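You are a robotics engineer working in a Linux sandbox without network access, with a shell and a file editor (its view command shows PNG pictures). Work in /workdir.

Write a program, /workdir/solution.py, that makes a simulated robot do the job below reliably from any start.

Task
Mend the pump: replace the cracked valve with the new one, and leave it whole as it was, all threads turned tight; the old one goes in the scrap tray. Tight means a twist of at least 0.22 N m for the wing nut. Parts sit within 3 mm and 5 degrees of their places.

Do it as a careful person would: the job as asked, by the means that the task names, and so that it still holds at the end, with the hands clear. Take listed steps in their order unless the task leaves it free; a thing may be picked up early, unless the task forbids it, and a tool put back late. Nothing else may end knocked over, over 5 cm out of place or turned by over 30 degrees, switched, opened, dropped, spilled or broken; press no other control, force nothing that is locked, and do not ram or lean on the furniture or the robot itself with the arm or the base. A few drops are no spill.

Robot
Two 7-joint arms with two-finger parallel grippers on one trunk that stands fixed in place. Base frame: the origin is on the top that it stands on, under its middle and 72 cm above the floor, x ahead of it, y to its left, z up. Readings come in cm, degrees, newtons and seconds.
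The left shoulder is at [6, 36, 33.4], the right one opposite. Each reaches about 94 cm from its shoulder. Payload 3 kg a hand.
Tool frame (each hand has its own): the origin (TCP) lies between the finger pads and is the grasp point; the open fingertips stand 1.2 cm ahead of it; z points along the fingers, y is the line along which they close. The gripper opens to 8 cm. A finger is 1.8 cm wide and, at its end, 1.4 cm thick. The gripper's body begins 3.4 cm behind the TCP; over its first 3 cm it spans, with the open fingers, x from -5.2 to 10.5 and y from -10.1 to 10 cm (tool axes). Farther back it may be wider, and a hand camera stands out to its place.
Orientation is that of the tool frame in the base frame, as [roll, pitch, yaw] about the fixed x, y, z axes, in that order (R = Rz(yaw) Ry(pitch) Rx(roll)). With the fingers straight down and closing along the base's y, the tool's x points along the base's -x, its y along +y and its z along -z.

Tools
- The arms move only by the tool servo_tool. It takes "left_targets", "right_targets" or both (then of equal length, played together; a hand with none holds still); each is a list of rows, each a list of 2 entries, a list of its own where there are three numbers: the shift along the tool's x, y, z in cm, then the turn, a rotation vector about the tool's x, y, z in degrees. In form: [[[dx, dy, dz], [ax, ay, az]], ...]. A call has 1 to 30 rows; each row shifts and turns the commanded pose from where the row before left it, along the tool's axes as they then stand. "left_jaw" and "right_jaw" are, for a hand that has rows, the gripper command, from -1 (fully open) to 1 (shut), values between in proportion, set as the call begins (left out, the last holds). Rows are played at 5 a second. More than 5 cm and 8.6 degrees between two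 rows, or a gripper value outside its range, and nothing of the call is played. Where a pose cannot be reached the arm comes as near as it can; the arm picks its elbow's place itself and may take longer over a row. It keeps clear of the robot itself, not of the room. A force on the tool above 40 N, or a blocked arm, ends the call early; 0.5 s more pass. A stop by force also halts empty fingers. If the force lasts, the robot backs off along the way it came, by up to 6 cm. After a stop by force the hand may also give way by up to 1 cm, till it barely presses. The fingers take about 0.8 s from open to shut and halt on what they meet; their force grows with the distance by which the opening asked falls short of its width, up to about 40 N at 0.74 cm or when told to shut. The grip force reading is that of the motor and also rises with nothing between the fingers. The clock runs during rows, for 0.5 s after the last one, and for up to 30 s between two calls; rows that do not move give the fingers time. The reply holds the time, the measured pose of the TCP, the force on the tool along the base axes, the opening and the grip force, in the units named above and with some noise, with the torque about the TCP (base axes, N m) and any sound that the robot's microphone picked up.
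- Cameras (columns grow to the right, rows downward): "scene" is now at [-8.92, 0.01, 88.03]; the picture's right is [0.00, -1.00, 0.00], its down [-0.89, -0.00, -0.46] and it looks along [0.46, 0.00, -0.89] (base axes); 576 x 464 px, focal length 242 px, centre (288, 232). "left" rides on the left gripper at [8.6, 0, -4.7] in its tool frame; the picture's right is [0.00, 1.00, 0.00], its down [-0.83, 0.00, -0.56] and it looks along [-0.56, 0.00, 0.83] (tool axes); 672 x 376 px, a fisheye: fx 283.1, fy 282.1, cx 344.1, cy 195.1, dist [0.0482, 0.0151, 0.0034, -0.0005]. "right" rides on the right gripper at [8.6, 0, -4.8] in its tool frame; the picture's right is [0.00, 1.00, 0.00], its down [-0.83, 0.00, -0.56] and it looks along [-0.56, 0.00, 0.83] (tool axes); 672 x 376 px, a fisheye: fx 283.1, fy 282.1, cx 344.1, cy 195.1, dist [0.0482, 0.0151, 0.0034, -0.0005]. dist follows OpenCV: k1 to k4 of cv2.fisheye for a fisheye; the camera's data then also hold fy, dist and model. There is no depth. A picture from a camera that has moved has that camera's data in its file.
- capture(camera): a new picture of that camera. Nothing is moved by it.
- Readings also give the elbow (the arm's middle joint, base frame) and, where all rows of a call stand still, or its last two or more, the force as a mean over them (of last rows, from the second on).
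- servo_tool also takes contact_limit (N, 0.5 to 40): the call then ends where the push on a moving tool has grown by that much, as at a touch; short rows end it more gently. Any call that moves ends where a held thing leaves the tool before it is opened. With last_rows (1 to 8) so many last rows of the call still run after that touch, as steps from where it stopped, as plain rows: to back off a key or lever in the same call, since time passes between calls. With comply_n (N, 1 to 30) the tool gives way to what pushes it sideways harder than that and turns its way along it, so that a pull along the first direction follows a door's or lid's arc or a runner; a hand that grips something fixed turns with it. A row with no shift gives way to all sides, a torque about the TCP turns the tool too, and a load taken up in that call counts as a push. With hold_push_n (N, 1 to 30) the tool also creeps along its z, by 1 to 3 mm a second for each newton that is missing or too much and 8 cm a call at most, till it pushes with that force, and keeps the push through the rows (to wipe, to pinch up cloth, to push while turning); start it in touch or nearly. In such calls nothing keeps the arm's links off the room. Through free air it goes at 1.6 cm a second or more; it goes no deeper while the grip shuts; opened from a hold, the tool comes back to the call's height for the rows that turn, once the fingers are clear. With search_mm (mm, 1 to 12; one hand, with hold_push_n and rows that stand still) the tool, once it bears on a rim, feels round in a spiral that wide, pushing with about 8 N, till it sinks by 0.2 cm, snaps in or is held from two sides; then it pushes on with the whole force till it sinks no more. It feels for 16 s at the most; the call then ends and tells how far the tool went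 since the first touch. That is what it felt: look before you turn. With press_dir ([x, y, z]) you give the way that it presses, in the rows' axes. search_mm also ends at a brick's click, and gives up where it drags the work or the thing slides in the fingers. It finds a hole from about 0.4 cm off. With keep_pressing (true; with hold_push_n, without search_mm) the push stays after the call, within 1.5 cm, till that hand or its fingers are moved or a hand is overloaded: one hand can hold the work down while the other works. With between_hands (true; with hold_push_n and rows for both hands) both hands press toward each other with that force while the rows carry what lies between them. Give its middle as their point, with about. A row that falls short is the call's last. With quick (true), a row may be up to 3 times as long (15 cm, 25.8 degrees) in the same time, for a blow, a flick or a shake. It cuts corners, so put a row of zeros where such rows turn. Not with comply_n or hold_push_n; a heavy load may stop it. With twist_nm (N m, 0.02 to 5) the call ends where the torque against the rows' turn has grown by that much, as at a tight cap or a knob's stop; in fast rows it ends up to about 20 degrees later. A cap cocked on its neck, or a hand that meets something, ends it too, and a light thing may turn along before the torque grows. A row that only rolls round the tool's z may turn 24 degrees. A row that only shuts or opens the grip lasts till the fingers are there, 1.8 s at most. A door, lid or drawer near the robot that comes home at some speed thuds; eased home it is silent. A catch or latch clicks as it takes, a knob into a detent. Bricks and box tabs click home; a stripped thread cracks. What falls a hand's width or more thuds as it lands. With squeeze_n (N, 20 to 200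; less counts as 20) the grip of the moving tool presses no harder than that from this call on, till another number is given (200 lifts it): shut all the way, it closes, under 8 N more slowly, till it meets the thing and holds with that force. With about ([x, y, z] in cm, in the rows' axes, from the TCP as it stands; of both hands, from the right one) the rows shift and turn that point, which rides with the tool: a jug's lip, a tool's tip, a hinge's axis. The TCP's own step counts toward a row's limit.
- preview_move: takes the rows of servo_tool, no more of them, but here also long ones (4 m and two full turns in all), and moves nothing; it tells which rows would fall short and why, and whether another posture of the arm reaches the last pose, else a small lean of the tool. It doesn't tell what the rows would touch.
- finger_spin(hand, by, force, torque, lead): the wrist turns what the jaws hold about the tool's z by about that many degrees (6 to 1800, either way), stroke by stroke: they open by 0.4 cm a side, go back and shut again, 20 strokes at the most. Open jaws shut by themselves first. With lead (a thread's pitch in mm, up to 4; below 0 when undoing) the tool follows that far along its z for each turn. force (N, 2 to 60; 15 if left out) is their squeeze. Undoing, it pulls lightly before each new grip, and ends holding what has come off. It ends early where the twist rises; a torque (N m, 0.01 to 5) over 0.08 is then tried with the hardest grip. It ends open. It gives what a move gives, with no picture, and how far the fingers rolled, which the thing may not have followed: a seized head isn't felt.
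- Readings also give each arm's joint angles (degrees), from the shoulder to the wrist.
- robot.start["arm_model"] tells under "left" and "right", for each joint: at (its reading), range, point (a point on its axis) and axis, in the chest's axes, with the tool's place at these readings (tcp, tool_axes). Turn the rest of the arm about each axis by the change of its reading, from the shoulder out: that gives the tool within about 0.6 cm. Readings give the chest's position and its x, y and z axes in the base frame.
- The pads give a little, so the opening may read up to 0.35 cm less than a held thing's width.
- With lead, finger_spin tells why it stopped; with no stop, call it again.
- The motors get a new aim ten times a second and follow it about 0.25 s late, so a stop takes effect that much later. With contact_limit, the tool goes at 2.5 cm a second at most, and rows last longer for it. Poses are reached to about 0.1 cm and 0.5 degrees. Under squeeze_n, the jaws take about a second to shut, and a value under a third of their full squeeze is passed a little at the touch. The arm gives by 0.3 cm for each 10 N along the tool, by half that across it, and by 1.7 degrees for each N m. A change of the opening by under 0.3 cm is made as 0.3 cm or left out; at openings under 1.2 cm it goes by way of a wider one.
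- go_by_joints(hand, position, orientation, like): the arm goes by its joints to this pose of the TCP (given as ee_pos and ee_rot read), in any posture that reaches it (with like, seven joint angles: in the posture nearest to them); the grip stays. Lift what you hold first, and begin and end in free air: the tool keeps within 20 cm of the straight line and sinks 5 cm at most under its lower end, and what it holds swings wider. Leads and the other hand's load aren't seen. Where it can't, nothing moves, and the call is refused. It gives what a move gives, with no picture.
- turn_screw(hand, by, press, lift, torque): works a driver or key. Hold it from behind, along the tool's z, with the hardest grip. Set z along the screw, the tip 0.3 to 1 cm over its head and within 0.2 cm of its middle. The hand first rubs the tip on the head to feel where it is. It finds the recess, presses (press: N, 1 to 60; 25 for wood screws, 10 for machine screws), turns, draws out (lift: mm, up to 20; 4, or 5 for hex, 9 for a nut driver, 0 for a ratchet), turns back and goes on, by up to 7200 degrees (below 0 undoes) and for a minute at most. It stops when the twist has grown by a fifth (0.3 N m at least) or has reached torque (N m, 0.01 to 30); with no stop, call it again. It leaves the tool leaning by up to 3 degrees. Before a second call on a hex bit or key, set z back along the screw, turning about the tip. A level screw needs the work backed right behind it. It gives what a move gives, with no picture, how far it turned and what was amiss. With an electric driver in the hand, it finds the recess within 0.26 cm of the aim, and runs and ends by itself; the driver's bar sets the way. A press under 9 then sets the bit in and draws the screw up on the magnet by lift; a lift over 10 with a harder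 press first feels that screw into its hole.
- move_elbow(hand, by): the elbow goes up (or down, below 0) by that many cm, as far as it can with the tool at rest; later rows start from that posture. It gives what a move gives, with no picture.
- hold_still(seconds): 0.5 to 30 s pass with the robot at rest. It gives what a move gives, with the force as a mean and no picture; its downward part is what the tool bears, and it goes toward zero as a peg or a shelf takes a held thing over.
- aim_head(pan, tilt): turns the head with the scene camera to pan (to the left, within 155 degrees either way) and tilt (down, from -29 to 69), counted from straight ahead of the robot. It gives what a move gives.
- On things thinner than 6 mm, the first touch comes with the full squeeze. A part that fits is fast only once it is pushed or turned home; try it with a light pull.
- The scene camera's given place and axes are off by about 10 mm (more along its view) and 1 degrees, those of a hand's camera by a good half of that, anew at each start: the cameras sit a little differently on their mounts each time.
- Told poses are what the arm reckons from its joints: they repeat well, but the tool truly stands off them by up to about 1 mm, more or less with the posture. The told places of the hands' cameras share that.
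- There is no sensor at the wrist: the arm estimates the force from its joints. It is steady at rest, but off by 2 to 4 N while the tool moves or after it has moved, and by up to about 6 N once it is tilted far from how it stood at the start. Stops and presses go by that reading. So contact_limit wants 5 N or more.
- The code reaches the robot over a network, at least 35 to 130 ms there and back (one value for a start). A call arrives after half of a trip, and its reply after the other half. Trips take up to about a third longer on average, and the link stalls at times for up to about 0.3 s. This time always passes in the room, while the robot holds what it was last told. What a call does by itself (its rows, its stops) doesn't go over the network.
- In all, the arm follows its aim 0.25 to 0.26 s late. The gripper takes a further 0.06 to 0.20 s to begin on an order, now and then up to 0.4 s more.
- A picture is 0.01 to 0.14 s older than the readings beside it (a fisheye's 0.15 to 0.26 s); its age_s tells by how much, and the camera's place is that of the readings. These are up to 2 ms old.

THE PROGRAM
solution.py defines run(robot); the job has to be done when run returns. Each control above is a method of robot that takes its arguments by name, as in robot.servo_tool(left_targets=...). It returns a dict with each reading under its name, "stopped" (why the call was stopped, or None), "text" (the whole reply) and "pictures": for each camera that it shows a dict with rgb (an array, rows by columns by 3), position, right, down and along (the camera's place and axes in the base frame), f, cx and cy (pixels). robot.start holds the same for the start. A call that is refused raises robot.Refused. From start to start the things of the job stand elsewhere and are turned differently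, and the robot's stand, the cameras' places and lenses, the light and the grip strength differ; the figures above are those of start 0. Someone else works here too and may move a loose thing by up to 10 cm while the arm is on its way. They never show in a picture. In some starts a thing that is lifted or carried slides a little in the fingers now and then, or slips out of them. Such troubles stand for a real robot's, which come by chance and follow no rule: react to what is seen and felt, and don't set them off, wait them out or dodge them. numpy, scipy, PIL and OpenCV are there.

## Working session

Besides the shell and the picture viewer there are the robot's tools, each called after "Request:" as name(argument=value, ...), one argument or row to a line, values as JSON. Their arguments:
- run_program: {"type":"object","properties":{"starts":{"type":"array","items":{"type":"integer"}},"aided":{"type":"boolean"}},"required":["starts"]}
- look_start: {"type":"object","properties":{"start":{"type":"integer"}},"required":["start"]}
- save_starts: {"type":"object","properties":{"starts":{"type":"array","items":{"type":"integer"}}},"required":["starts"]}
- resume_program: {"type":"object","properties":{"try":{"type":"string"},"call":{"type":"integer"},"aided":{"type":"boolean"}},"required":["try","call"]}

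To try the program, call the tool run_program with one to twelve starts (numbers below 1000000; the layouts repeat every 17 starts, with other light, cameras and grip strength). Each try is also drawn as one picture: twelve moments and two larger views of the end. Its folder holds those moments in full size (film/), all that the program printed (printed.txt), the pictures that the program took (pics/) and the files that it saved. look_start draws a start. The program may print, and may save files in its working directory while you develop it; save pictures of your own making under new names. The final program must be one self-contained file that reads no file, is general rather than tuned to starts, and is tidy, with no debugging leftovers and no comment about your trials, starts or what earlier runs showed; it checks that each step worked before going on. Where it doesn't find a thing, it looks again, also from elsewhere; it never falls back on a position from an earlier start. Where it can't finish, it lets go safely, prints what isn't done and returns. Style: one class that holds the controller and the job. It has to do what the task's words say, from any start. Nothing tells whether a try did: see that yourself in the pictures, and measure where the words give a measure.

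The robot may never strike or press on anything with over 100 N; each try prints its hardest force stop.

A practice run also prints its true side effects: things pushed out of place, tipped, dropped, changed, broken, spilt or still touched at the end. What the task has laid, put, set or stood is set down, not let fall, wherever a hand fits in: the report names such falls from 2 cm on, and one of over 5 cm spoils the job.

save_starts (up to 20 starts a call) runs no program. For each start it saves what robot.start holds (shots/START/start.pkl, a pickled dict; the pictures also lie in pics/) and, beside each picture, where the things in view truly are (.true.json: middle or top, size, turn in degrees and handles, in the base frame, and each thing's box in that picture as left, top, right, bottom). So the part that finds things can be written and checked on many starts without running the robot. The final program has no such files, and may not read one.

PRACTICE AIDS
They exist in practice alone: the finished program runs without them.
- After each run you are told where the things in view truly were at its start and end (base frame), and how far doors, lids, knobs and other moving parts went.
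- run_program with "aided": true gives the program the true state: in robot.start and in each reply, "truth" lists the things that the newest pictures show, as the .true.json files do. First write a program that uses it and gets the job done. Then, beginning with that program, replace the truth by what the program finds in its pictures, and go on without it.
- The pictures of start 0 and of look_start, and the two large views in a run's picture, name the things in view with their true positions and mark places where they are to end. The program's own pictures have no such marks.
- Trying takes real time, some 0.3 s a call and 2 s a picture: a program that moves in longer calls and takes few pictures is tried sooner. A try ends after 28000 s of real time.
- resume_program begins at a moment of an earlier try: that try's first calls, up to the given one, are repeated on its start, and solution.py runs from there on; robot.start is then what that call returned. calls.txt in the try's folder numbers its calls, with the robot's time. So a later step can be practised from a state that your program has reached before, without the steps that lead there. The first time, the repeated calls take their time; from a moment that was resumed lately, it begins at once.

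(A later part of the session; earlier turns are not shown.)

```bash
cd /workdir; cat src/a_shapes.py src/b_vision.py
```

```text
"""Mends the rain barrel pump with the right arm.

The pump is taken apart (plunger, wing nuts, barrel), the cracked valve goes into the scrap tray,
the new one into the seat, and the pump is put together again in the leaflet's order.

Things are found by their colour and then located by fitting the edges of simple solid models to the
pictures. Moves are checked against a model of both arms and of what stands on the table before they
are played. Lengths are in cm, angles in degrees, and poses are 4x4 matrices in the base frame.
"""
from collections import namedtuple
from functools import partial

import cv2
import numpy as np
from scipy.optimize import least_squares
from scipy.spatial import ConvexHull, cKDTree
from scipy.spatial.transform import Rotation

# ------------------------------------------------------------------------------------------ poses


def pose(x=0.0, y=0.0, z=0.0, rx=0.0, ry=0.0, rz=0.0):
    """A pose from a shift and a rotation vector."""
    out = np.eye(4)
    out[:3, :3] = Rotation.from_rotvec([rx, ry, rz], degrees=True).as_matrix()
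    out[:3, 3] = x, y, z
    return out


def twist(frame):
    """The shift and the rotation vector of a pose, as six numbers."""
    return np.r_[frame[:3, 3], Rotation.from_matrix(frame[:3, :3]).as_rotvec(degrees=True)]


def inv(frame):
    return np.linalg.inv(frame)


def apply(frame, points):
    """Points given in a frame (or in each of several frames), in the frame's parent."""
    turned = np.asarray(points, float) @ np.swapaxes(frame[..., :3, :3], -1, -2)
    return turned + (frame[:3, 3] if frame.ndim == 2 else frame[..., None, :3, 3])


def unit(vectors):
    return vectors / (np.linalg.norm(vectors, axis=-1, keepdims=True) + 1e-12)


def bearing(vector):
    return np.degrees(np.arctan2(vector[1], vector[0]))


def wrap(angle, period=360.0):
    return (angle + period / 2) % period - period / 2


def tilt_of(frame):
    return np.degrees(np.arccos(np.clip(frame[2, 2], -1, 1)))


def hand_at(point, yaw, pitch=0.0, roll=0.0):
    """Fingers down at a point, the camera looking toward yaw; pitch leans about the closing axis."""
    return pose(*point[:3], rz=yaw) @ pose(ry=180) @ pose(rx=roll, ry=pitch)


def up(frame, height):
    return pose(z=height) @ frame


def nudged(frame, change):
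    """The frame shifted, and turned about its own origin, along the base axes."""
    return pose(*(frame[:3, 3] + change[:3]), *change[3:]) @ pose(*-frame[:3, 3]) @ frame


def apart(first, second):
    """The distance and the angle between two poses."""
    change = twist(inv(first) @ second)
    return np.linalg.norm(change[:3]), np.linalg.norm(change[3:])


def lattice(spans, step):
    """Points a step apart that reach so far to both sides along x, y and z."""
    axes = [step * np.arange(-round(span / step), round(span / step) + 1) for span in spans]
    return np.stack(np.meshgrid(*axes, indexing='ij'), -1).reshape(-1, 3)


# ----------------------------------------------------------------------------------------- models
# The pump's frame lies on the table under the barrel: x runs through the tie rods, y along the spout.
# A loose part has its origin in the middle of its underside.

ROD_X, ROD_TOP = 6.4, 20.33

Piece = namedtuple('Piece', 'corners edges sides planes colour')


def piece(corners, colour=''):
    """A convex piece: its edges, the two faces at each edge, and all its faces."""
    hull = ConvexHull(corners)
    faces = hull.equations
    found = np.array([(triangle[k - 1], triangle[k - 2], i, other)
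                      for i, triangle in enumerate(hull.simplices)
                      for k, other in enumerate(hull.neighbors[i])
                      if other > i and faces[i, :3] @ faces[other, :3] < 0.9999])
    return Piece(corners[hull.vertices], corners[found[:, :2]], faces[found[:, 2:]],
                 np.unique(faces.round(5), axis=0), colour)


def drum(radius, bottom, top, x=0.0, y=0.0, sides=32):
    angles = np.arange(sides) * 2 * np.pi / sides
    radius *= 1 + np.pi ** 2 / (3 * sides ** 2)
    return np.array([(x + radius * np.cos(a), y + radius * np.sin(a), z) for z in (bottom, top) for a in angles])


def block(xs, ys, zs):
    return np.array([(x, y, z) for x in xs for y in ys for z in zs], float)


def hole(radius, z, x=0.0):
    """The rim of a hole, drawn on the face at height z."""
    return piece(drum(radius, z - 0.03, z + 0.002, x))


def placed(model, frame):
    return [piece(apply(frame, part.corners), part.colour) for part in model]


WING = ((0.75, 0.3), (1.47, 0.8), (1.89, 1.98), (1.63, 2.35), (1.13, 2.35), (0.75, 1.1))
MODELS = {
    'foot': [piece(block((-9.46, 9.46), (-5.46, 5.46), (0, 1.74)), 'wood'),
             piece(drum(4.58, 1.74, 2.3), 'green'),
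             piece(np.vstack([block((-x, x), (-y, y), (4.27, 4.96))
                              for x, y in ((1.2, 3.03), (7.36, 1.29), (7.74, 0.8))]), 'green'),
             piece(drum(3.45, 4.96, 5.84), 'green'), hole(2.61, 5.84),
             *(piece(drum(0.4, 5.4, ROD_TOP, x, sides=16)) for x in (-ROD_X, ROD_X))],
    'barrel': [piece(drum(2.5, 0, 11.0), 'brass'),
               piece(drum(3.08, 11.0, 14.5), 'green'), hole(2.48, 14.5),
               piece(block((-7.85, 7.85), (-1.36, 1.36), (12.58, 13.5)), 'green'),
               *(hole(0.51, 13.5, x) for x in (-ROD_X, ROD_X)),
               piece(drum(0.81, 2.5, 7.4, y=12.2, sides=16)[:, [0, 2, 1]], 'green'),
               piece(drum(0.78, 9.4, 11.4, y=8.4, sides=16), 'green')],
    'plunger': [piece(drum(2.12, 0, 1.5), 'orange'), piece(drum(0.3, 1.5, 14.5, sides=12)),
                piece(drum(3.0, 10.0, 10.37), 'green'),
                piece(np.r_[drum(0.9, -3.3, 3.3, x=15.15, sides=20),
                            drum(0.6, -3.6, 3.6, x=15.15, sides=20)][:, ::-1], 'wood')],
    'nut': [piece(drum(0.85, 0, 1.1, sides=24), 'brass'), hole(0.4, 1.1),
            *(piece(np.array([(side * x, y, z) for x, z in WING for y in (-0.19, 0.19)]), 'brass')
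              for side in (-1, 1))],
    'old valve': [piece(drum(2.5, 0, 0.4), 'rubber'), piece(drum(1.29, 0.4, 1.91), 'rust')],
    'new valve': [piece(drum(2.5, 0, 0.4), 'orange'), piece(drum(1.29, 0.4, 1.91))],
    'tray': [piece(np.vstack([drum(0.9, 0, 2.15, x, y, 16) for x in (-5.05, 5.05) for y in (-4.0, 4.0)]), 'steel')],
    'leaflet': [piece(np.r_[block((-21, 21), (9.4, 9.6), (0,)), block((-21, 21), (-5.6, -5.4), (26.5,))], 'paper'),
                piece(block((-21, 21), (-9.6, 9.4), (0, 0.1)))],
    'finger': [piece(block((-0.95, 0.95), (0, 1.5), (-0.7, 1.25))),
               piece(np.r_[block((-1, 1), (0.8, 1.8), (-0.6,)), block((-1.1, 1.1), (1.4, 3.0), (-3.4,))])],
}

# ----------------------------------------------------------------------------------------- vision

View = namedtuple('View', 'lens camera image colours robot hidden')
Outline = namedtuple('Outline', 'points outward colours')

# log(R/G), log(G/B) and log(G), each less that of the table top: means and spreads
COLOURS = {
    'table': ((-0.02, -0.05, -0.25), (0.07, 0.13, 0.5)),
    'green': ((-0.45, 0.1, -1.2), (0.2, 0.25, 0.6)),
    'shaded green': ((-0.12, 0.42, -1.5), (0.1, 0.15, 0.4)),
    'wood': ((0.19, 0.22, -0.6), (0.07, 0.12, 0.5)),
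    'brass': ((0.2, 0.8, -0.8), (0.13, 0.3, 0.7)),
    'orange': ((0.38, 0.35, -0.7), (0.11, 0.2, 0.5)),
    'rust': ((0.5, 0.1, -1.4), (0.15, 0.17, 0.5)),
    'rubber': ((0.05, -0.1, -1.8), (0.15, 0.2, 0.45)),
}


def tints(image):
    logs = np.log(image + 6)
    return np.stack([logs[..., 0] - logs[..., 1], logs[..., 1] - logs[..., 2], logs[..., 1]], -1)


def colour_chances(image, table, rim):
    """For each colour, a picture of how likely each pixel is to have it.
    Steel and paper only show by being darker, and bluer, than what is around them."""
    seen = tints(cv2.GaussianBlur(image, (0, 0), 0.6)) - table
    fits = np.array([np.exp(-0.5 * (((seen - mean) / spread) ** 2).sum(-1)) for mean, spread in COLOURS.values()])
    rims = cv2.morphologyEx(seen[..., 2], cv2.MORPH_BLACKHAT, np.ones((rim, rim), np.uint8))
    grey = -6 * seen[..., :2].sum(-1)
    chances = dict(zip(COLOURS, fits / (fits.sum(0) + 0.02)))
    return dict(chances, green=chances['green'] + chances['shaded green'], paper=grey.clip(-0.5, 1.5),
                steel=(2.5 * rims).clip(max=0.6) + 0.6 * grey.clip(-0.5, 2.5))


def project(lens, points):
    """Pixels of points in the camera's frame, and whether they are in the picture."""
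    across = np.hypot(points[..., 0], points[..., 1]) + 1e-9
    angle = np.arctan2(across, points[..., 2])
    if 'dist' in lens:
        scale = angle * np.polyval([*lens['dist'][::-1], 1], angle.clip(max=1.5) ** 2) / across
    else:
        scale = np.tan(angle.clip(max=1.4)) / across
    pixels = points[..., :2] * scale[..., None] * (lens['f'], lens.get('fy', lens['f'])) + (lens['cx'], lens['cy'])
    size = np.array(lens['rgb'].shape[1::-1])
    return pixels, (angle < 1.03) & ((pixels > 3) & (pixels < size - 4)).all(-1)


def shadow_mask(lens, camera, clouds):
    """The pixels behind convex things, each given by its corners."""
    mask = np.zeros(lens['rgb'].shape[:2], np.uint8)
    for cloud in clouds:
        points = apply(inv(camera), cloud)
        if (points[:, 2] > 0).mean() > 0.5:
            cv2.fillConvexPoly(mask, cv2.convexHull(project(lens, points)[0].round().astype(np.int32)), 1)
    return cv2.dilate(mask, np.ones((3, 3), np.uint8)) > 0


def in_sight(view, points):
    """Row and column of points in the base frame, and whether nothing known hides them."""
    pixels, seen = project(view.lens, apply(inv(view.camera), points))
    cells = tuple(np.moveaxis((pixels * seen[..., None]).round().astype(int), -1, 0)[::-1])
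    return cells, seen & ~view.hidden[cells]


def depths(model, eye, points):
    """Where the rays from the eye enter each piece: 1 is at the point, infinity a miss."""
    out = []
    for part in model:
        normals, offsets = part.planes[:, :3], part.planes[:, 3] + 0.02
        rate = (points - eye) @ normals.T
        cross = -(normals @ eye + offsets) / (rate + 1e-12)
        enter, leave = np.where(rate < 0, cross, 0).max(1), np.where(rate < 0, np.inf, cross).min(1)
        out.append(np.where(enter < leave, enter, np.inf))
    return np.array(out)


def outline(model, frame, view, spacing):
    """Points on the model's visible edges, so many pixels apart, each with a one pixel step off its piece."""
    eye = (inv(frame) @ view.camera)[:, 3]
    edges, owners = [], []
    for index, part in enumerate(model):
        facing = part.sides @ eye > 0
        crease = (part.sides[:, 0, :3] * part.sides[:, 1, :3]).sum(1) < 0.7
        edges.append(part.edges[(facing.sum(1) == 1) | (facing.all(1) & crease)])
        owners += [index] * len(edges[-1])
    edges, eye = np.concatenate(edges), eye[:3]
    rays = unit(edges - eye)
    run = np.r_[0, np.cumsum(np.linalg.norm(rays[:, 1] - rays[:, 0], axis=1)) * view.lens['f'] / spacing]
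    at = np.interp(np.arange(0.5, run[-1]), run, np.arange(len(run)))
    first, last = np.moveaxis(edges[at.astype(int)], 1, 0)
    owners = np.array(owners)[at.astype(int)]
    points = first + (last - first) * (at % 1)[:, None]
    outward = unit(np.cross(points - eye, last - first))
    middles = np.array([part.corners.mean(0) for part in model])[owners]
    outward *= (np.sign(((points - middles) * outward).sum(1)) * np.linalg.norm(points - eye, axis=1))[:, None]
    seen = depths(model, eye, points).min(0) > 1
    colours = np.array([part.colour for part in model])[owners]
    return Outline(points[seen], outward[seen] / view.lens['f'], colours[seen])


def colour_probes(model, frame, view, gap):
    """Pairs of points, gap pixels within and without the model's coloured patches, and each patch's colour."""
    line = outline(model, frame, view, 1.5 * gap)
    pairs = line.points + np.array([-gap, gap])[:, None, None] * line.outward
    eye = (inv(frame) @ view.camera)[:3, 3]
    names = np.array([part.colour for part in model] + [''])
    within, without = (names[np.r_[depths(model, eye, side), np.full((1, len(side)), 9)].argmin(0)] for side in pairs)
    useful = (within == line.colours) & (without != line.colours) & (line.colours != '')
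    return apply(frame, pairs[:, useful]), line.colours[useful]


def search(model, guesses, shifts, step, view):
    """Tries each guessed pose at all shifts; gives each at the shift where its coloured patches fit best,
    with a score up to 1, the best first."""
    distance = np.linalg.norm(guesses[0][:3, 3] - view.camera[:3, 3])
    gap = max(1.3, step * view.lens['f'] / distance)
    names = sorted({part.colour for part in model} - {''})
    chances = np.array([cv2.GaussianBlur(view.colours[name], (0, 0), gap / 2.5) for name in names])

    def scores(pairs, colours, moves):
        cells, seen = in_sight(view, pairs + moves[:, None, None])
        found, seen = chances[(np.searchsorted(names, colours), *cells)], seen.all(1)
        return ((found[:, 0] - found[:, 1]).clip(-1, 1) * seen).sum(1) / np.maximum(seen.sum(1), 0.6 * len(colours) + 2)

    best = []
    for guess in guesses:
        pairs, colours = colour_probes(model, guess, view, gap)
        few = slice(0, None, len(colours) // 24 + 1)
        rough = [scores(pairs[:, few], colours[few], some) for some in np.array_split(shifts, len(shifts) // 2000 + 1)]
        likely = shifts[np.argsort(-np.concatenate(rough))[:100]]
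        score = scores(pairs, colours, likely)
        best.append((pose(*likely[score.argmax()]) @ guess, score.max()))
    return sorted(best, key=lambda found: -found[1])


def nearest_edges(image, pixels, normals, reach):
    """How far along its normal each pixel is from an edge in the picture, and that edge's contrast."""
    steps = np.arange(-reach - 1.5, reach + 1.6, 0.5)
    profile = 0
    for aside in (-1.2, 0, 1.2):
        start = pixels + aside * normals[:, ::-1] * (1, -1)
        grid = (start[:, None] + steps[:, None] * normals[:, None]).astype(np.float32)
        profile = profile + cv2.remap(image, grid, None, cv2.INTER_CUBIC, borderMode=cv2.BORDER_REPLICATE) / 3
    slope = np.linalg.norm(profile[:, 4:] - profile[:, :-4], axis=2)
    contrast = (slope / (np.linalg.norm(profile[:, 4:] + profile[:, :-4], axis=2) / 2 + 30))[:, 1:-1]
    before, here, after, steps = slope[:, :-2], slope[:, 1:-1], slope[:, 2:], steps[3:-3]
    contrast = contrast * ((here >= before) & (here > after))
    best = np.arange(len(here)), (contrast.clip(max=0.3) * np.exp(-0.5 * (steps / (0.6 * reach)) ** 2)).argmax(1)
    bend = np.minimum(before[best] - 2 * here[best] + after[best], -1e-6)
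    return steps[best[1]] + 0.25 * ((before[best] - after[best]) / bend).clip(-1, 1), contrast[best]


def fit(model, frame, views, slack, camera_slack=(1e-6,) * 6, reaches=(5, 4, 3, 3, 2, 2)):
    """Fits the model's edges to the pictures. The slacks say how far the pose, and the camera on its mount,
    may be off. Gives the pose, the camera's change and the share of edges that were found."""
    prior = np.diag(1 / np.r_[slack, camera_slack] ** 2)
    change = np.zeros(12)
    for reach in reaches:
        normal, pull, found = prior.copy(), -prior @ change, [False]
        now = nudged(frame, change[:6])
        for view in views:
            line = outline(model, now, view, 3.0)
            seen = in_sight(view, apply(now, line.points))[1]
            if not seen.any():
                continue
            to_camera = inv(view.camera @ pose(*change[6:]))
            points, outward = apply(now, line.points[seen]), line.outward[seen] @ now[:3, :3].T
            local = apply(to_camera, points)
            pixels = project(view.lens, local)[0]
            along = unit(np.cross(local, outward @ to_camera[:3, :3].T))
            normals = unit(project(view.lens, local + 0.01 * along)[0] - pixels)[:, ::-1] * (1, -1)
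            offsets, contrast = nearest_edges(view.image, pixels, normals, reach)
            rate = np.stack([((project(view.lens, local + 1e-4 * axis)[0] - pixels) * normals).sum(1) / 1e-4
                             for axis in np.eye(3)], 1)
            in_base = rate @ to_camera[:3, :3]
            slopes = np.c_[in_base, np.radians(np.cross(points - now[:3, 3], in_base)),
                           -rate, -np.radians(np.cross(local, rate))]
            scale = max(0.6, reach / 3)
            weights = ((contrast - 0.03) / 0.15).clip(0, 1) / (1 + (offsets / scale) ** 2) ** 2 / (3 * scale ** 2)
            normal += slopes.T @ (slopes * weights[:, None])
            pull += slopes.T @ (weights * offsets)
            found += list((np.abs(offsets) < 1.2) & (contrast > 0.05))
        change += np.linalg.solve(normal, pull)
    return nudged(frame, change[:6]), change[6:], np.mean(found)


def locate(model, guesses, spans, step, turn, view, slack, rivals=1):
    """Searches round the guesses; for so many of the best, narrows the shift and the turn (a rotation vector)
    down and fits the edges. Gives the winner's pose, the score of its colours and the share of its edges."""
    def narrowed(frame):
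        for part in (1 / 2, 1 / 4, 1 / 8):
            turned = [nudged(frame, np.r_[0, 0, 0, turn] * part * count)
                      for count in ((-2, -1, 0, 1, 2) if np.any(turn) else (0,))]
            frame, score = search(model, turned, lattice(np.minimum(spans, 2 * step * part), step * part),
                                  step * part, view)[0]
        frame, _, share = fit(model, frame, [view], slack)
        return frame, score, share

    best = search(model, guesses, lattice(spans, step), step, view)[:rivals]
    return max((narrowed(frame) for frame, _ in best), key=lambda found: found[1] + 2 * found[2])
```

```bash
cd /workdir; cat src/c_arm.py src/z_dev.py; cat dev/off.py dev/lg.sh
```

```text
# -------------------------------------------------------------------------------------------- arm

SHOULDER = np.array([6.0, -36.0, 0.0])
LINKS = ((0, 33.4, 0), (0, 0, -90), (0, 31.6, 90), (8.25, 0, 90), (-8.25, 38.4, -90), (0, 0, 90), (8.8, 0, 90))
JOINT_SIGN, JOINT_ZERO = np.array([1, 1, 1, -1, 1, -1, 1]), np.array([0, 0, 0, 0, 0, 180, 45])
FLANGE = pose(z=20.7, rz=135)
MIRROR = np.diag([1.0, -1.0, 1.0, 1.0])
# The arm's hull as rows of balls: link (8 is the hand), first centre, last centre, radius, number
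HULL = (
    (0, (0, 0, 3), (0, 0, 12), 6.6, 3), (0, (-9, -3, 3), (-9, 3, 3), 6.4, 2), (0, (-5, -3, 3), (-5, 3, 3), 6.4, 2),
    (1, (0, 0, -19), (0, 0, -13), 5.6, 2), (1, (0, -1.8, -9.7), (0, -7.4, 0), 5.6, 4),
    (1, (0, -3, 0), (0, -1, -5), 5.6, 2), (2, (0, 0, 7.4), (0, -13, 0), 5.6, 5), (2, (0, 0, 3), (0, -5, 1), 5.6, 2),
    (2, (0, -16, 0), (0, -19, 0), 5.6, 2), (3, (0, 0, -10), (8.25, 5.6, 0), 5.6, 5),
    (3, (8.25, 2, 0), (4, 1, -5), 5.6, 2), (4, (0, 0, 5.6), (-8.25, 10, 0), 5.6, 5), (4, (0, 0, 2), (-4, 5, 1), 5.6, 2),
    (5, (0, 0, -26), (0, 0, -22), 5.6, 2), (5, (0, 3, -18), (0, 3, -18), 5.4, 1),
    (5, (0, 6.5, -14), (0, 9, -5), 3.8, 4), (5, (0, 5.5, 0), (0, 8, 0), 5.2, 2), (6, (0, 0, 0), (8.8, 0, 0), 5.1, 4),
    (6, (8.8, 3.9, 0), (8.8, 3.9, 0), 4.8, 1), (7, (0, 0, 4), (0, 0, 7.5), 4.6, 2),
    (7, (3.3, 3.3, 8.3), (5.5, 5.5, 8.5), 2.5, 2), (8, (0, -7.7, -5.9), (0, 7.7, -5.9), 2.7, 9),
    (8, (0, -7.5, -8.2), (0, 7.5, -8.2), 3.1, 7), (8, (-3.9, 0, -5.2), (-3.9, 0, -7), 2.4, 2),
    (8, (9.2, 0, -5.8), (9.2, 0, -5.8), 2.3, 1), (8, (3.5, 0, -8.7), (7, 0, -6.9), 1.0, 4))
BALL_LINK = np.concatenate([[link] * count for link, *_, count in HULL])
BALL_CENTRE = np.concatenate([np.linspace(first, last, count) for _, first, last, _, count in HULL])
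BALL_RADIUS = np.concatenate([[radius] * count for *_, radius, count in HULL])
BALL_CORNERS = unit(np.array([v for v in block(*[(-1, 0, 1)] * 3) if v.any()]))
MAST = [drum(5, 0, 6.5), drum(4, 6, 9), block((-9.5, 7.6), (-2.6, 2.6), (8.3, 11.3)),
        apply(pose(-1, 0, 11, ry=-11.5), drum(1.8, 0, 66, sides=12))]


def link_frames(joints):
    """The frames of the right arm's foot, seven links and tool, for any array of joint readings."""
    angles = np.radians(np.asarray(joints, float) * JOINT_SIGN + JOINT_ZERO)
    frames = [np.broadcast_to(pose(*SHOULDER), (*angles.shape[:-1], 4, 4))]
    for (across, along, bend), angle in zip(LINKS, np.moveaxis(angles, -1, 0)):
        turn = np.zeros_like(frames[0]) + np.eye(4)
        turn[..., 0, 0] = turn[..., 1, 1] = np.cos(angle)
        turn[..., 0, 1], turn[..., 1, 0], turn[..., 2, 3] = -np.sin(angle), np.sin(angle), along
        frames.append(frames[-1] @ pose(x=across, rx=bend) @ turn)
    return np.stack([*frames, frames[-1] @ FLANGE], -3)


def ball_centres(frames):
    return apply(frames[..., BALL_LINK, :, :], BALL_CENTRE[:, None])[..., 0, :]


def follow(joints, targets, limits, rounds):
    """The joints with which each arm reaches its target by the least motion, and whether it does."""
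    for _ in range(rounds):
        frames = link_frames(joints)
        tool, axes = frames[:, 8], frames[:, 1:8, :3, 2] * JOINT_SIGN[:, None]
        slopes = np.concatenate([np.cross(axes, tool[:, None, :3, 3] - frames[:, 1:8, :3, 3]) / 20, axes], 2)
        turn = Rotation.from_matrix(targets[:, :3, :3] @ np.swapaxes(tool[:, :3, :3], 1, 2))
        error = np.c_[(targets - tool)[:, :3, 3] / 20, turn.as_rotvec()]
        step = (slopes @ np.linalg.solve(np.swapaxes(slopes, 1, 2) @ slopes + 1e-3 * np.eye(6), error[..., None]))[..., 0]
        step *= 0.4 / np.abs(step).max(1, keepdims=True).clip(0.4)
        joints = (joints + np.degrees(step)).clip(limits[:, 0] + 3, limits[:, 1] - 3)
    return joints, np.linalg.norm(error, axis=1) < 0.01


def heading(frame):
    """The yaw that hand_at would have been given for this pose of the hand."""
    return bearing(frame[:3, 1]) - 90


def rough_posture(frame):
    """Joints near those that reach this pose with the elbow up."""
    toward = bearing(apply(frame, (0, 0, -20)) - SHOULDER)
    return [toward, 15, 0, 135, 0, 30, (toward - heading(frame) + 225) % 360 - 225]


def straight(start, end, step=4.0, turn=8.0):
    """The poses of a straight move, one for each row."""
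    spin = twist(inv(start) @ end)[3:]
    count = max(np.linalg.norm((end - start)[:3, 3]) / step, np.linalg.norm(spin) / turn, 1)
    return [pose(*part * (end - start)[:3, 3]) @ start @ pose(0, 0, 0, *part * spin)
            for part in np.linspace(0, 1, int(np.ceil(count)) + 1)[1:]]


def swing_over(start, end, turn, height, bulge):
    """The poses of a move round the shoulder: up to a height, across and out by a bulge, and down.
    The hand's yaw changes by turn on the way across."""
    def numbers(frame, yaw):
        x, y, z = frame[:3, 3] - SHOULDER
        return np.r_[np.hypot(x, y), np.arctan2(y, x), z, yaw, twist(inv(hand_at((0, 0, 0), yaw)) @ frame)[3:]]

    first, last = numbers(start, heading(start)), numbers(end, heading(start) + turn)
    first[2], last[2] = max(first[2], height), max(last[2], height)
    length = np.linalg.norm((last - first)[:3] * (1, max(first[0], last[0]) + bulge, 1)) + 2 * bulge
    path = [start]
    for part in np.linspace(0, 1, int(max(length / 4, (abs(turn) + np.linalg.norm((last - first)[4:])) / 8)) + 2):
        radius, angle, z, yaw, *lean = first + part * (last - first)
        radius += bulge * np.sin(np.pi * part)
        point = SHOULDER + (radius * np.cos(angle), radius * np.sin(angle), z)
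        path += straight(path[-1], hand_at(point, yaw) @ pose(0, 0, 0, *lean), 4.9, 8.5)
    return path[1:] + straight(path[-1], end)


def skin(corners, spacing):
    """Points all over the surface of a convex thing."""
    points = []
    for triangle in corners[ConvexHull(corners).simplices]:
        count = int(np.linalg.norm(triangle - triangle[[1, 2, 0]], axis=1).max() / spacing) + 1
        shares = np.array([(i, j, count - i - j) for i in range(count + 1) for j in range(count + 1 - i)])
        points.append(shares @ triangle / count)
    points = np.concatenate(points)
    return points[np.unique((points / (0.6 * spacing)).round(), axis=0, return_index=True)[1]]


MAST_SURFACE = cKDTree(np.concatenate([skin(corners, 1.0) for corners in MAST]))


# ======================================================================== development harness
import os, pickle, sys, time, json, traceback, inspect
np.set_printoptions(precision=2, suppress=True, linewidth=220)
LOG = None
def log(*a):
    print(*a, file=LOG, flush=True)
def f6(T):
    return '-' if T is None else str(twist(T).round(2))
class Proxy:
    def __init__(s, robot): s.r = robot; s.n = 0; s.start = robot.start; s.Refused = robot.Refused
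    def __getattr__(s, name):
        def f(**k):
            s.n += 1
            try: out = getattr(s.r, name)(**k)
            except s.Refused as e:
                log(f'#{s.n} {name} REFUSED {e}'); raise
            who = [fr.function for fr in inspect.stack(0)[1:9] if fr.function not in ('call', 'play', 'travel', 'f', 'attempt', 'run', '<genexpr>')][:3]
            extra = ' | '.join(l for l in out.get('text', '').split('\n') if l and not l.startswith(('left_', 'right_', 't:', 'chest', 'head pan', 'right joints allow')))
            opts = {a: (round(b, 2) if isinstance(b, float) else b) for a, b in k.items() if a not in ('right_targets', 'position', 'orientation', 'like')}
            if name == 'servo_tool' or name in ('move_elbow', 'go_by_joints', 'finger_spin'):
                log(f"#{s.n} {out['t']:.1f} {'<'.join(who)} {name if name != 'servo_tool' else len(k.get('right_targets', []))} {opts or ''} p{out['right_ee_pos']} r{out['right_ee_rot']} F{out['right_contact_force']} w{out['right_grip_width']} g{out['right_finger_force']} q{np.round(out['right_joint angles']).astype(int)} {'STOP ' + str(out['stopped']) if out['stopped'] else ''} {extra[:260]}")
            elif name == 'preview_move':
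                if 'every row' not in extra: log(f'#{s.n} preview {extra[:200]}')
            elif extra and name != 'capture': log(f'#{s.n} {name} {extra[:200]}')
            return out
        return f
_locate, _fit = locate, fit
def mname(model):
    return next((k for k, v in MODELS.items() if v is model), 'pump')
def locate(model, guesses, spans, *a):
    t = time.process_time(); out = _locate(model, guesses, spans, *a)
    log(f'      locate {mname(model)} span {spans} -> {f6(out[0])} score {out[1]:.2f} share {out[2]:.2f} cpu {time.process_time() - t:.1f}')
    if DEV.views: DEV.views[-1]['fits'].append((mname(model), list(DEV.fitted), out))
    return out
KEEP = ('mounts', 'table_tints', 'places', 'fitted', 'pump_grips', 'held', 'grip', 'bare', 'loosened', 'nut_yaws', 'safe_z')
class Dev(PumpMender):
    def __init__(s, robot):
        global LOG, DEV
        LOG = open('log.txt', 'w'); DEV = s
        super().__init__(Proxy(robot)); s.views = []; s.skip = None
        if robot.start['t'] > 0.5:
            snap = pickle.load(open(open('/workdir/dev/resume.txt').read().strip(), 'rb'))
            s.robot.n, s.skip = snap.pop('n'), snap.pop('what'); s.__dict__.update(snap)
    def snapshot(s, what):
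        state = {k: v for k, v in s.__dict__.items() if k not in ('robot', 'state', 'skins', 'limits', 'views', 'skip')}
        pickle.dump(dict(state, n=s.robot.n, what=what), open(f'snap_{s.robot.n}.pkl', 'wb'))
    def steps(s):
        steps = super().steps()
        if s.skip: steps = steps[[w for w, _ in steps].index(s.skip):]
        def wrapped(what, step):
            def go():
                log(f'=== {what} (snap_{s.robot.n}) t={s.state["t"]} cpu={time.process_time():.0f}'); s.snapshot(what)
                try: step()
                except Exception as e:
                    log('!!! ', repr(e), [f'{f.name}:{f.lineno}' for f in traceback.extract_tb(e.__traceback__)][1:]); raise
                finally: s.flush()
            return go
        return [(w, wrapped(w, f)) for w, f in steps]
    def flush(s):
        for v in s.views: pickle.dump(v, open(f'view_{v["n"]}.pkl', 'wb'))
        s.views = []
    def look(s, camera='right'):
        s.flush(); v = super().look(camera); truth = s.state.get('truth') or []
        s.views.append(dict(n=s.robot.n, lens=dict(v.lens), camera=v.camera, robot=v.robot, tool=s.tool, width=s.width, truth=truth, fits=[], name=camera, state=pickle.loads(pickle.dumps({k: getattr(s, k) for k in KEEP if k != 'bare'})), q=s.joints, ql=s.state['left_joint angles']))
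        log(f'   view_{s.robot.n} {camera} ' + ' '.join(f"{t['name'].split()[-1] if 'valve' not in t['name'] else t['name'][:3]}{t.get('centre', t.get('top'))}/{t['yaw']:.0f}/{t.get('tilt', 0):.0f}".replace(' ', '') for t in truth if t['name'] != 'leaflet'))
        return v
    def sight_pump(s, view):
        before = s.places['foot']; super().sight_pump(view); log('      pump', f6(s.places['foot']), 'same' if before is s.places['foot'] else '')
    def sight_load(s, view):
        before = s.grip; log('      load expected at', f6(s.tool @ inv(before))); super().sight_load(view); log('      load moved in hand by', f6(before @ inv(s.grip)))
    def calibrate(s):
        super().calibrate(); log('      calibrated', f6(s.places['foot']), 'mount', f6(s.mounts['right']))
    def reach(s, routes, costs, opening, touching=()):
        t = time.process_time(); i = super().reach(routes, costs, opening, touching); g = routes[i][-1]
        r = s.rehearse(s.joints[None], [routes[i]], opening, touching).min()
        log(f'      reach {g[:3, 3]} yaw {heading(g) % 360:.0f} lean {twist(inv(hand_at((0, 0, 0), heading(g))) @ g)[3:5]} room {r:.1f} of {len(routes)} cpu {time.process_time() - t:.1f}')
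        return i
    def note(s, *what): log('      note', *what)
def run(robot):
    global TRIES
    d = Dev(robot)
    try: d.run()
    finally:
        d.flush(); import resource; log('END', d.state['t'], 'cpu', time.process_time(), 'MB', resource.getrusage(0).ru_maxrss // 1024)
"""offline: the real class on saved pictures"""
exec(open('/workdir/dev/lib.py').read()); exec(open('/workdir/src/d_job.py').read())
LAST=[]
_locate=locate
def locate(*a):
    t=time.time(); r=_locate(*a); LAST.append((r,time.time()-t)); return r
def last():
    (T,sc,sh),t=LAST[-1]; return f'{twist(T)[[0,1,2,5]].round(2)} tilt {tilt_of(T):.1f} sc {sc:.2f} sh {sh:.2f} {t:.1f}s'
class Still:
    def __init__(s,start): s.start=start
    def capture(s,camera): return {}
    def hold_still(s,**k): return {}
_m=None
def mender(st=None):
    global _m
    import copy
    if _m is None: _m=PumpMender(Still(L('/workdir/shots/0/start.pkl')))
    m=copy.copy(_m); m.mounts={'scene':np.eye(4),'right':np.eye(4)}; m.table_tints={}; m.places={}; m.fitted=list(_m.fitted)
    if st: m.state=dict(st)
    return m
def from_view(path):
    v,d=V(path); m=mender(); m.__dict__.update(d['state']); T=d['tool']
    m.state={'right_ee_pos':T[:3,3],'right_ee_rot':Rotation.from_matrix(T[:3,:3]).as_euler('xyz',degrees=True),'right_joint angles':d['q'],'left_joint angles':d['ql'],'right_grip_width':d['width'],'pictures':{d['name']:d['lens']}}
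    return m,m.look(d['name']),d
def from_shot(i):
    m=mender(L(f'/workdir/shots/{i}/start.pkl')); d=things(i); view=m.find_pump(); rough=m.places['foot']; exact=pose(*d['pump plunger']['centre'][:2],rz=90); m.place_pump(exact)
    seen,true=(unit(apply(inv(view.camera)@f,(0,0,12))) for f in(rough,exact)); turn=pose(0,0,0,*np.degrees(np.cross(seen,true)))
    return m,view._replace(camera=view.camera@turn),d
#!/bin/bash
# lg.sh run from to [width]: log lines between two call numbers
awk -v a=$2 -v b=$3 '{ if ($0 ~ /^#[0-9]+ /) {n=substr($1,2)+0} else if ($1 ~ /^view_/) {n=substr($1,6)+0}; if (n>=a && n<=b) print }' /workdir/runs/$1/log.txt | sed -e 's/the commanded pose is now the measured one//; s/(right hand)//; s/ scrap\[[^ ]*//; s/ tray\[[^ ]*//; s/, /,/g; s/  */ /g; s/reach<reach</reach</' | cut -c1-${4:-200}
```

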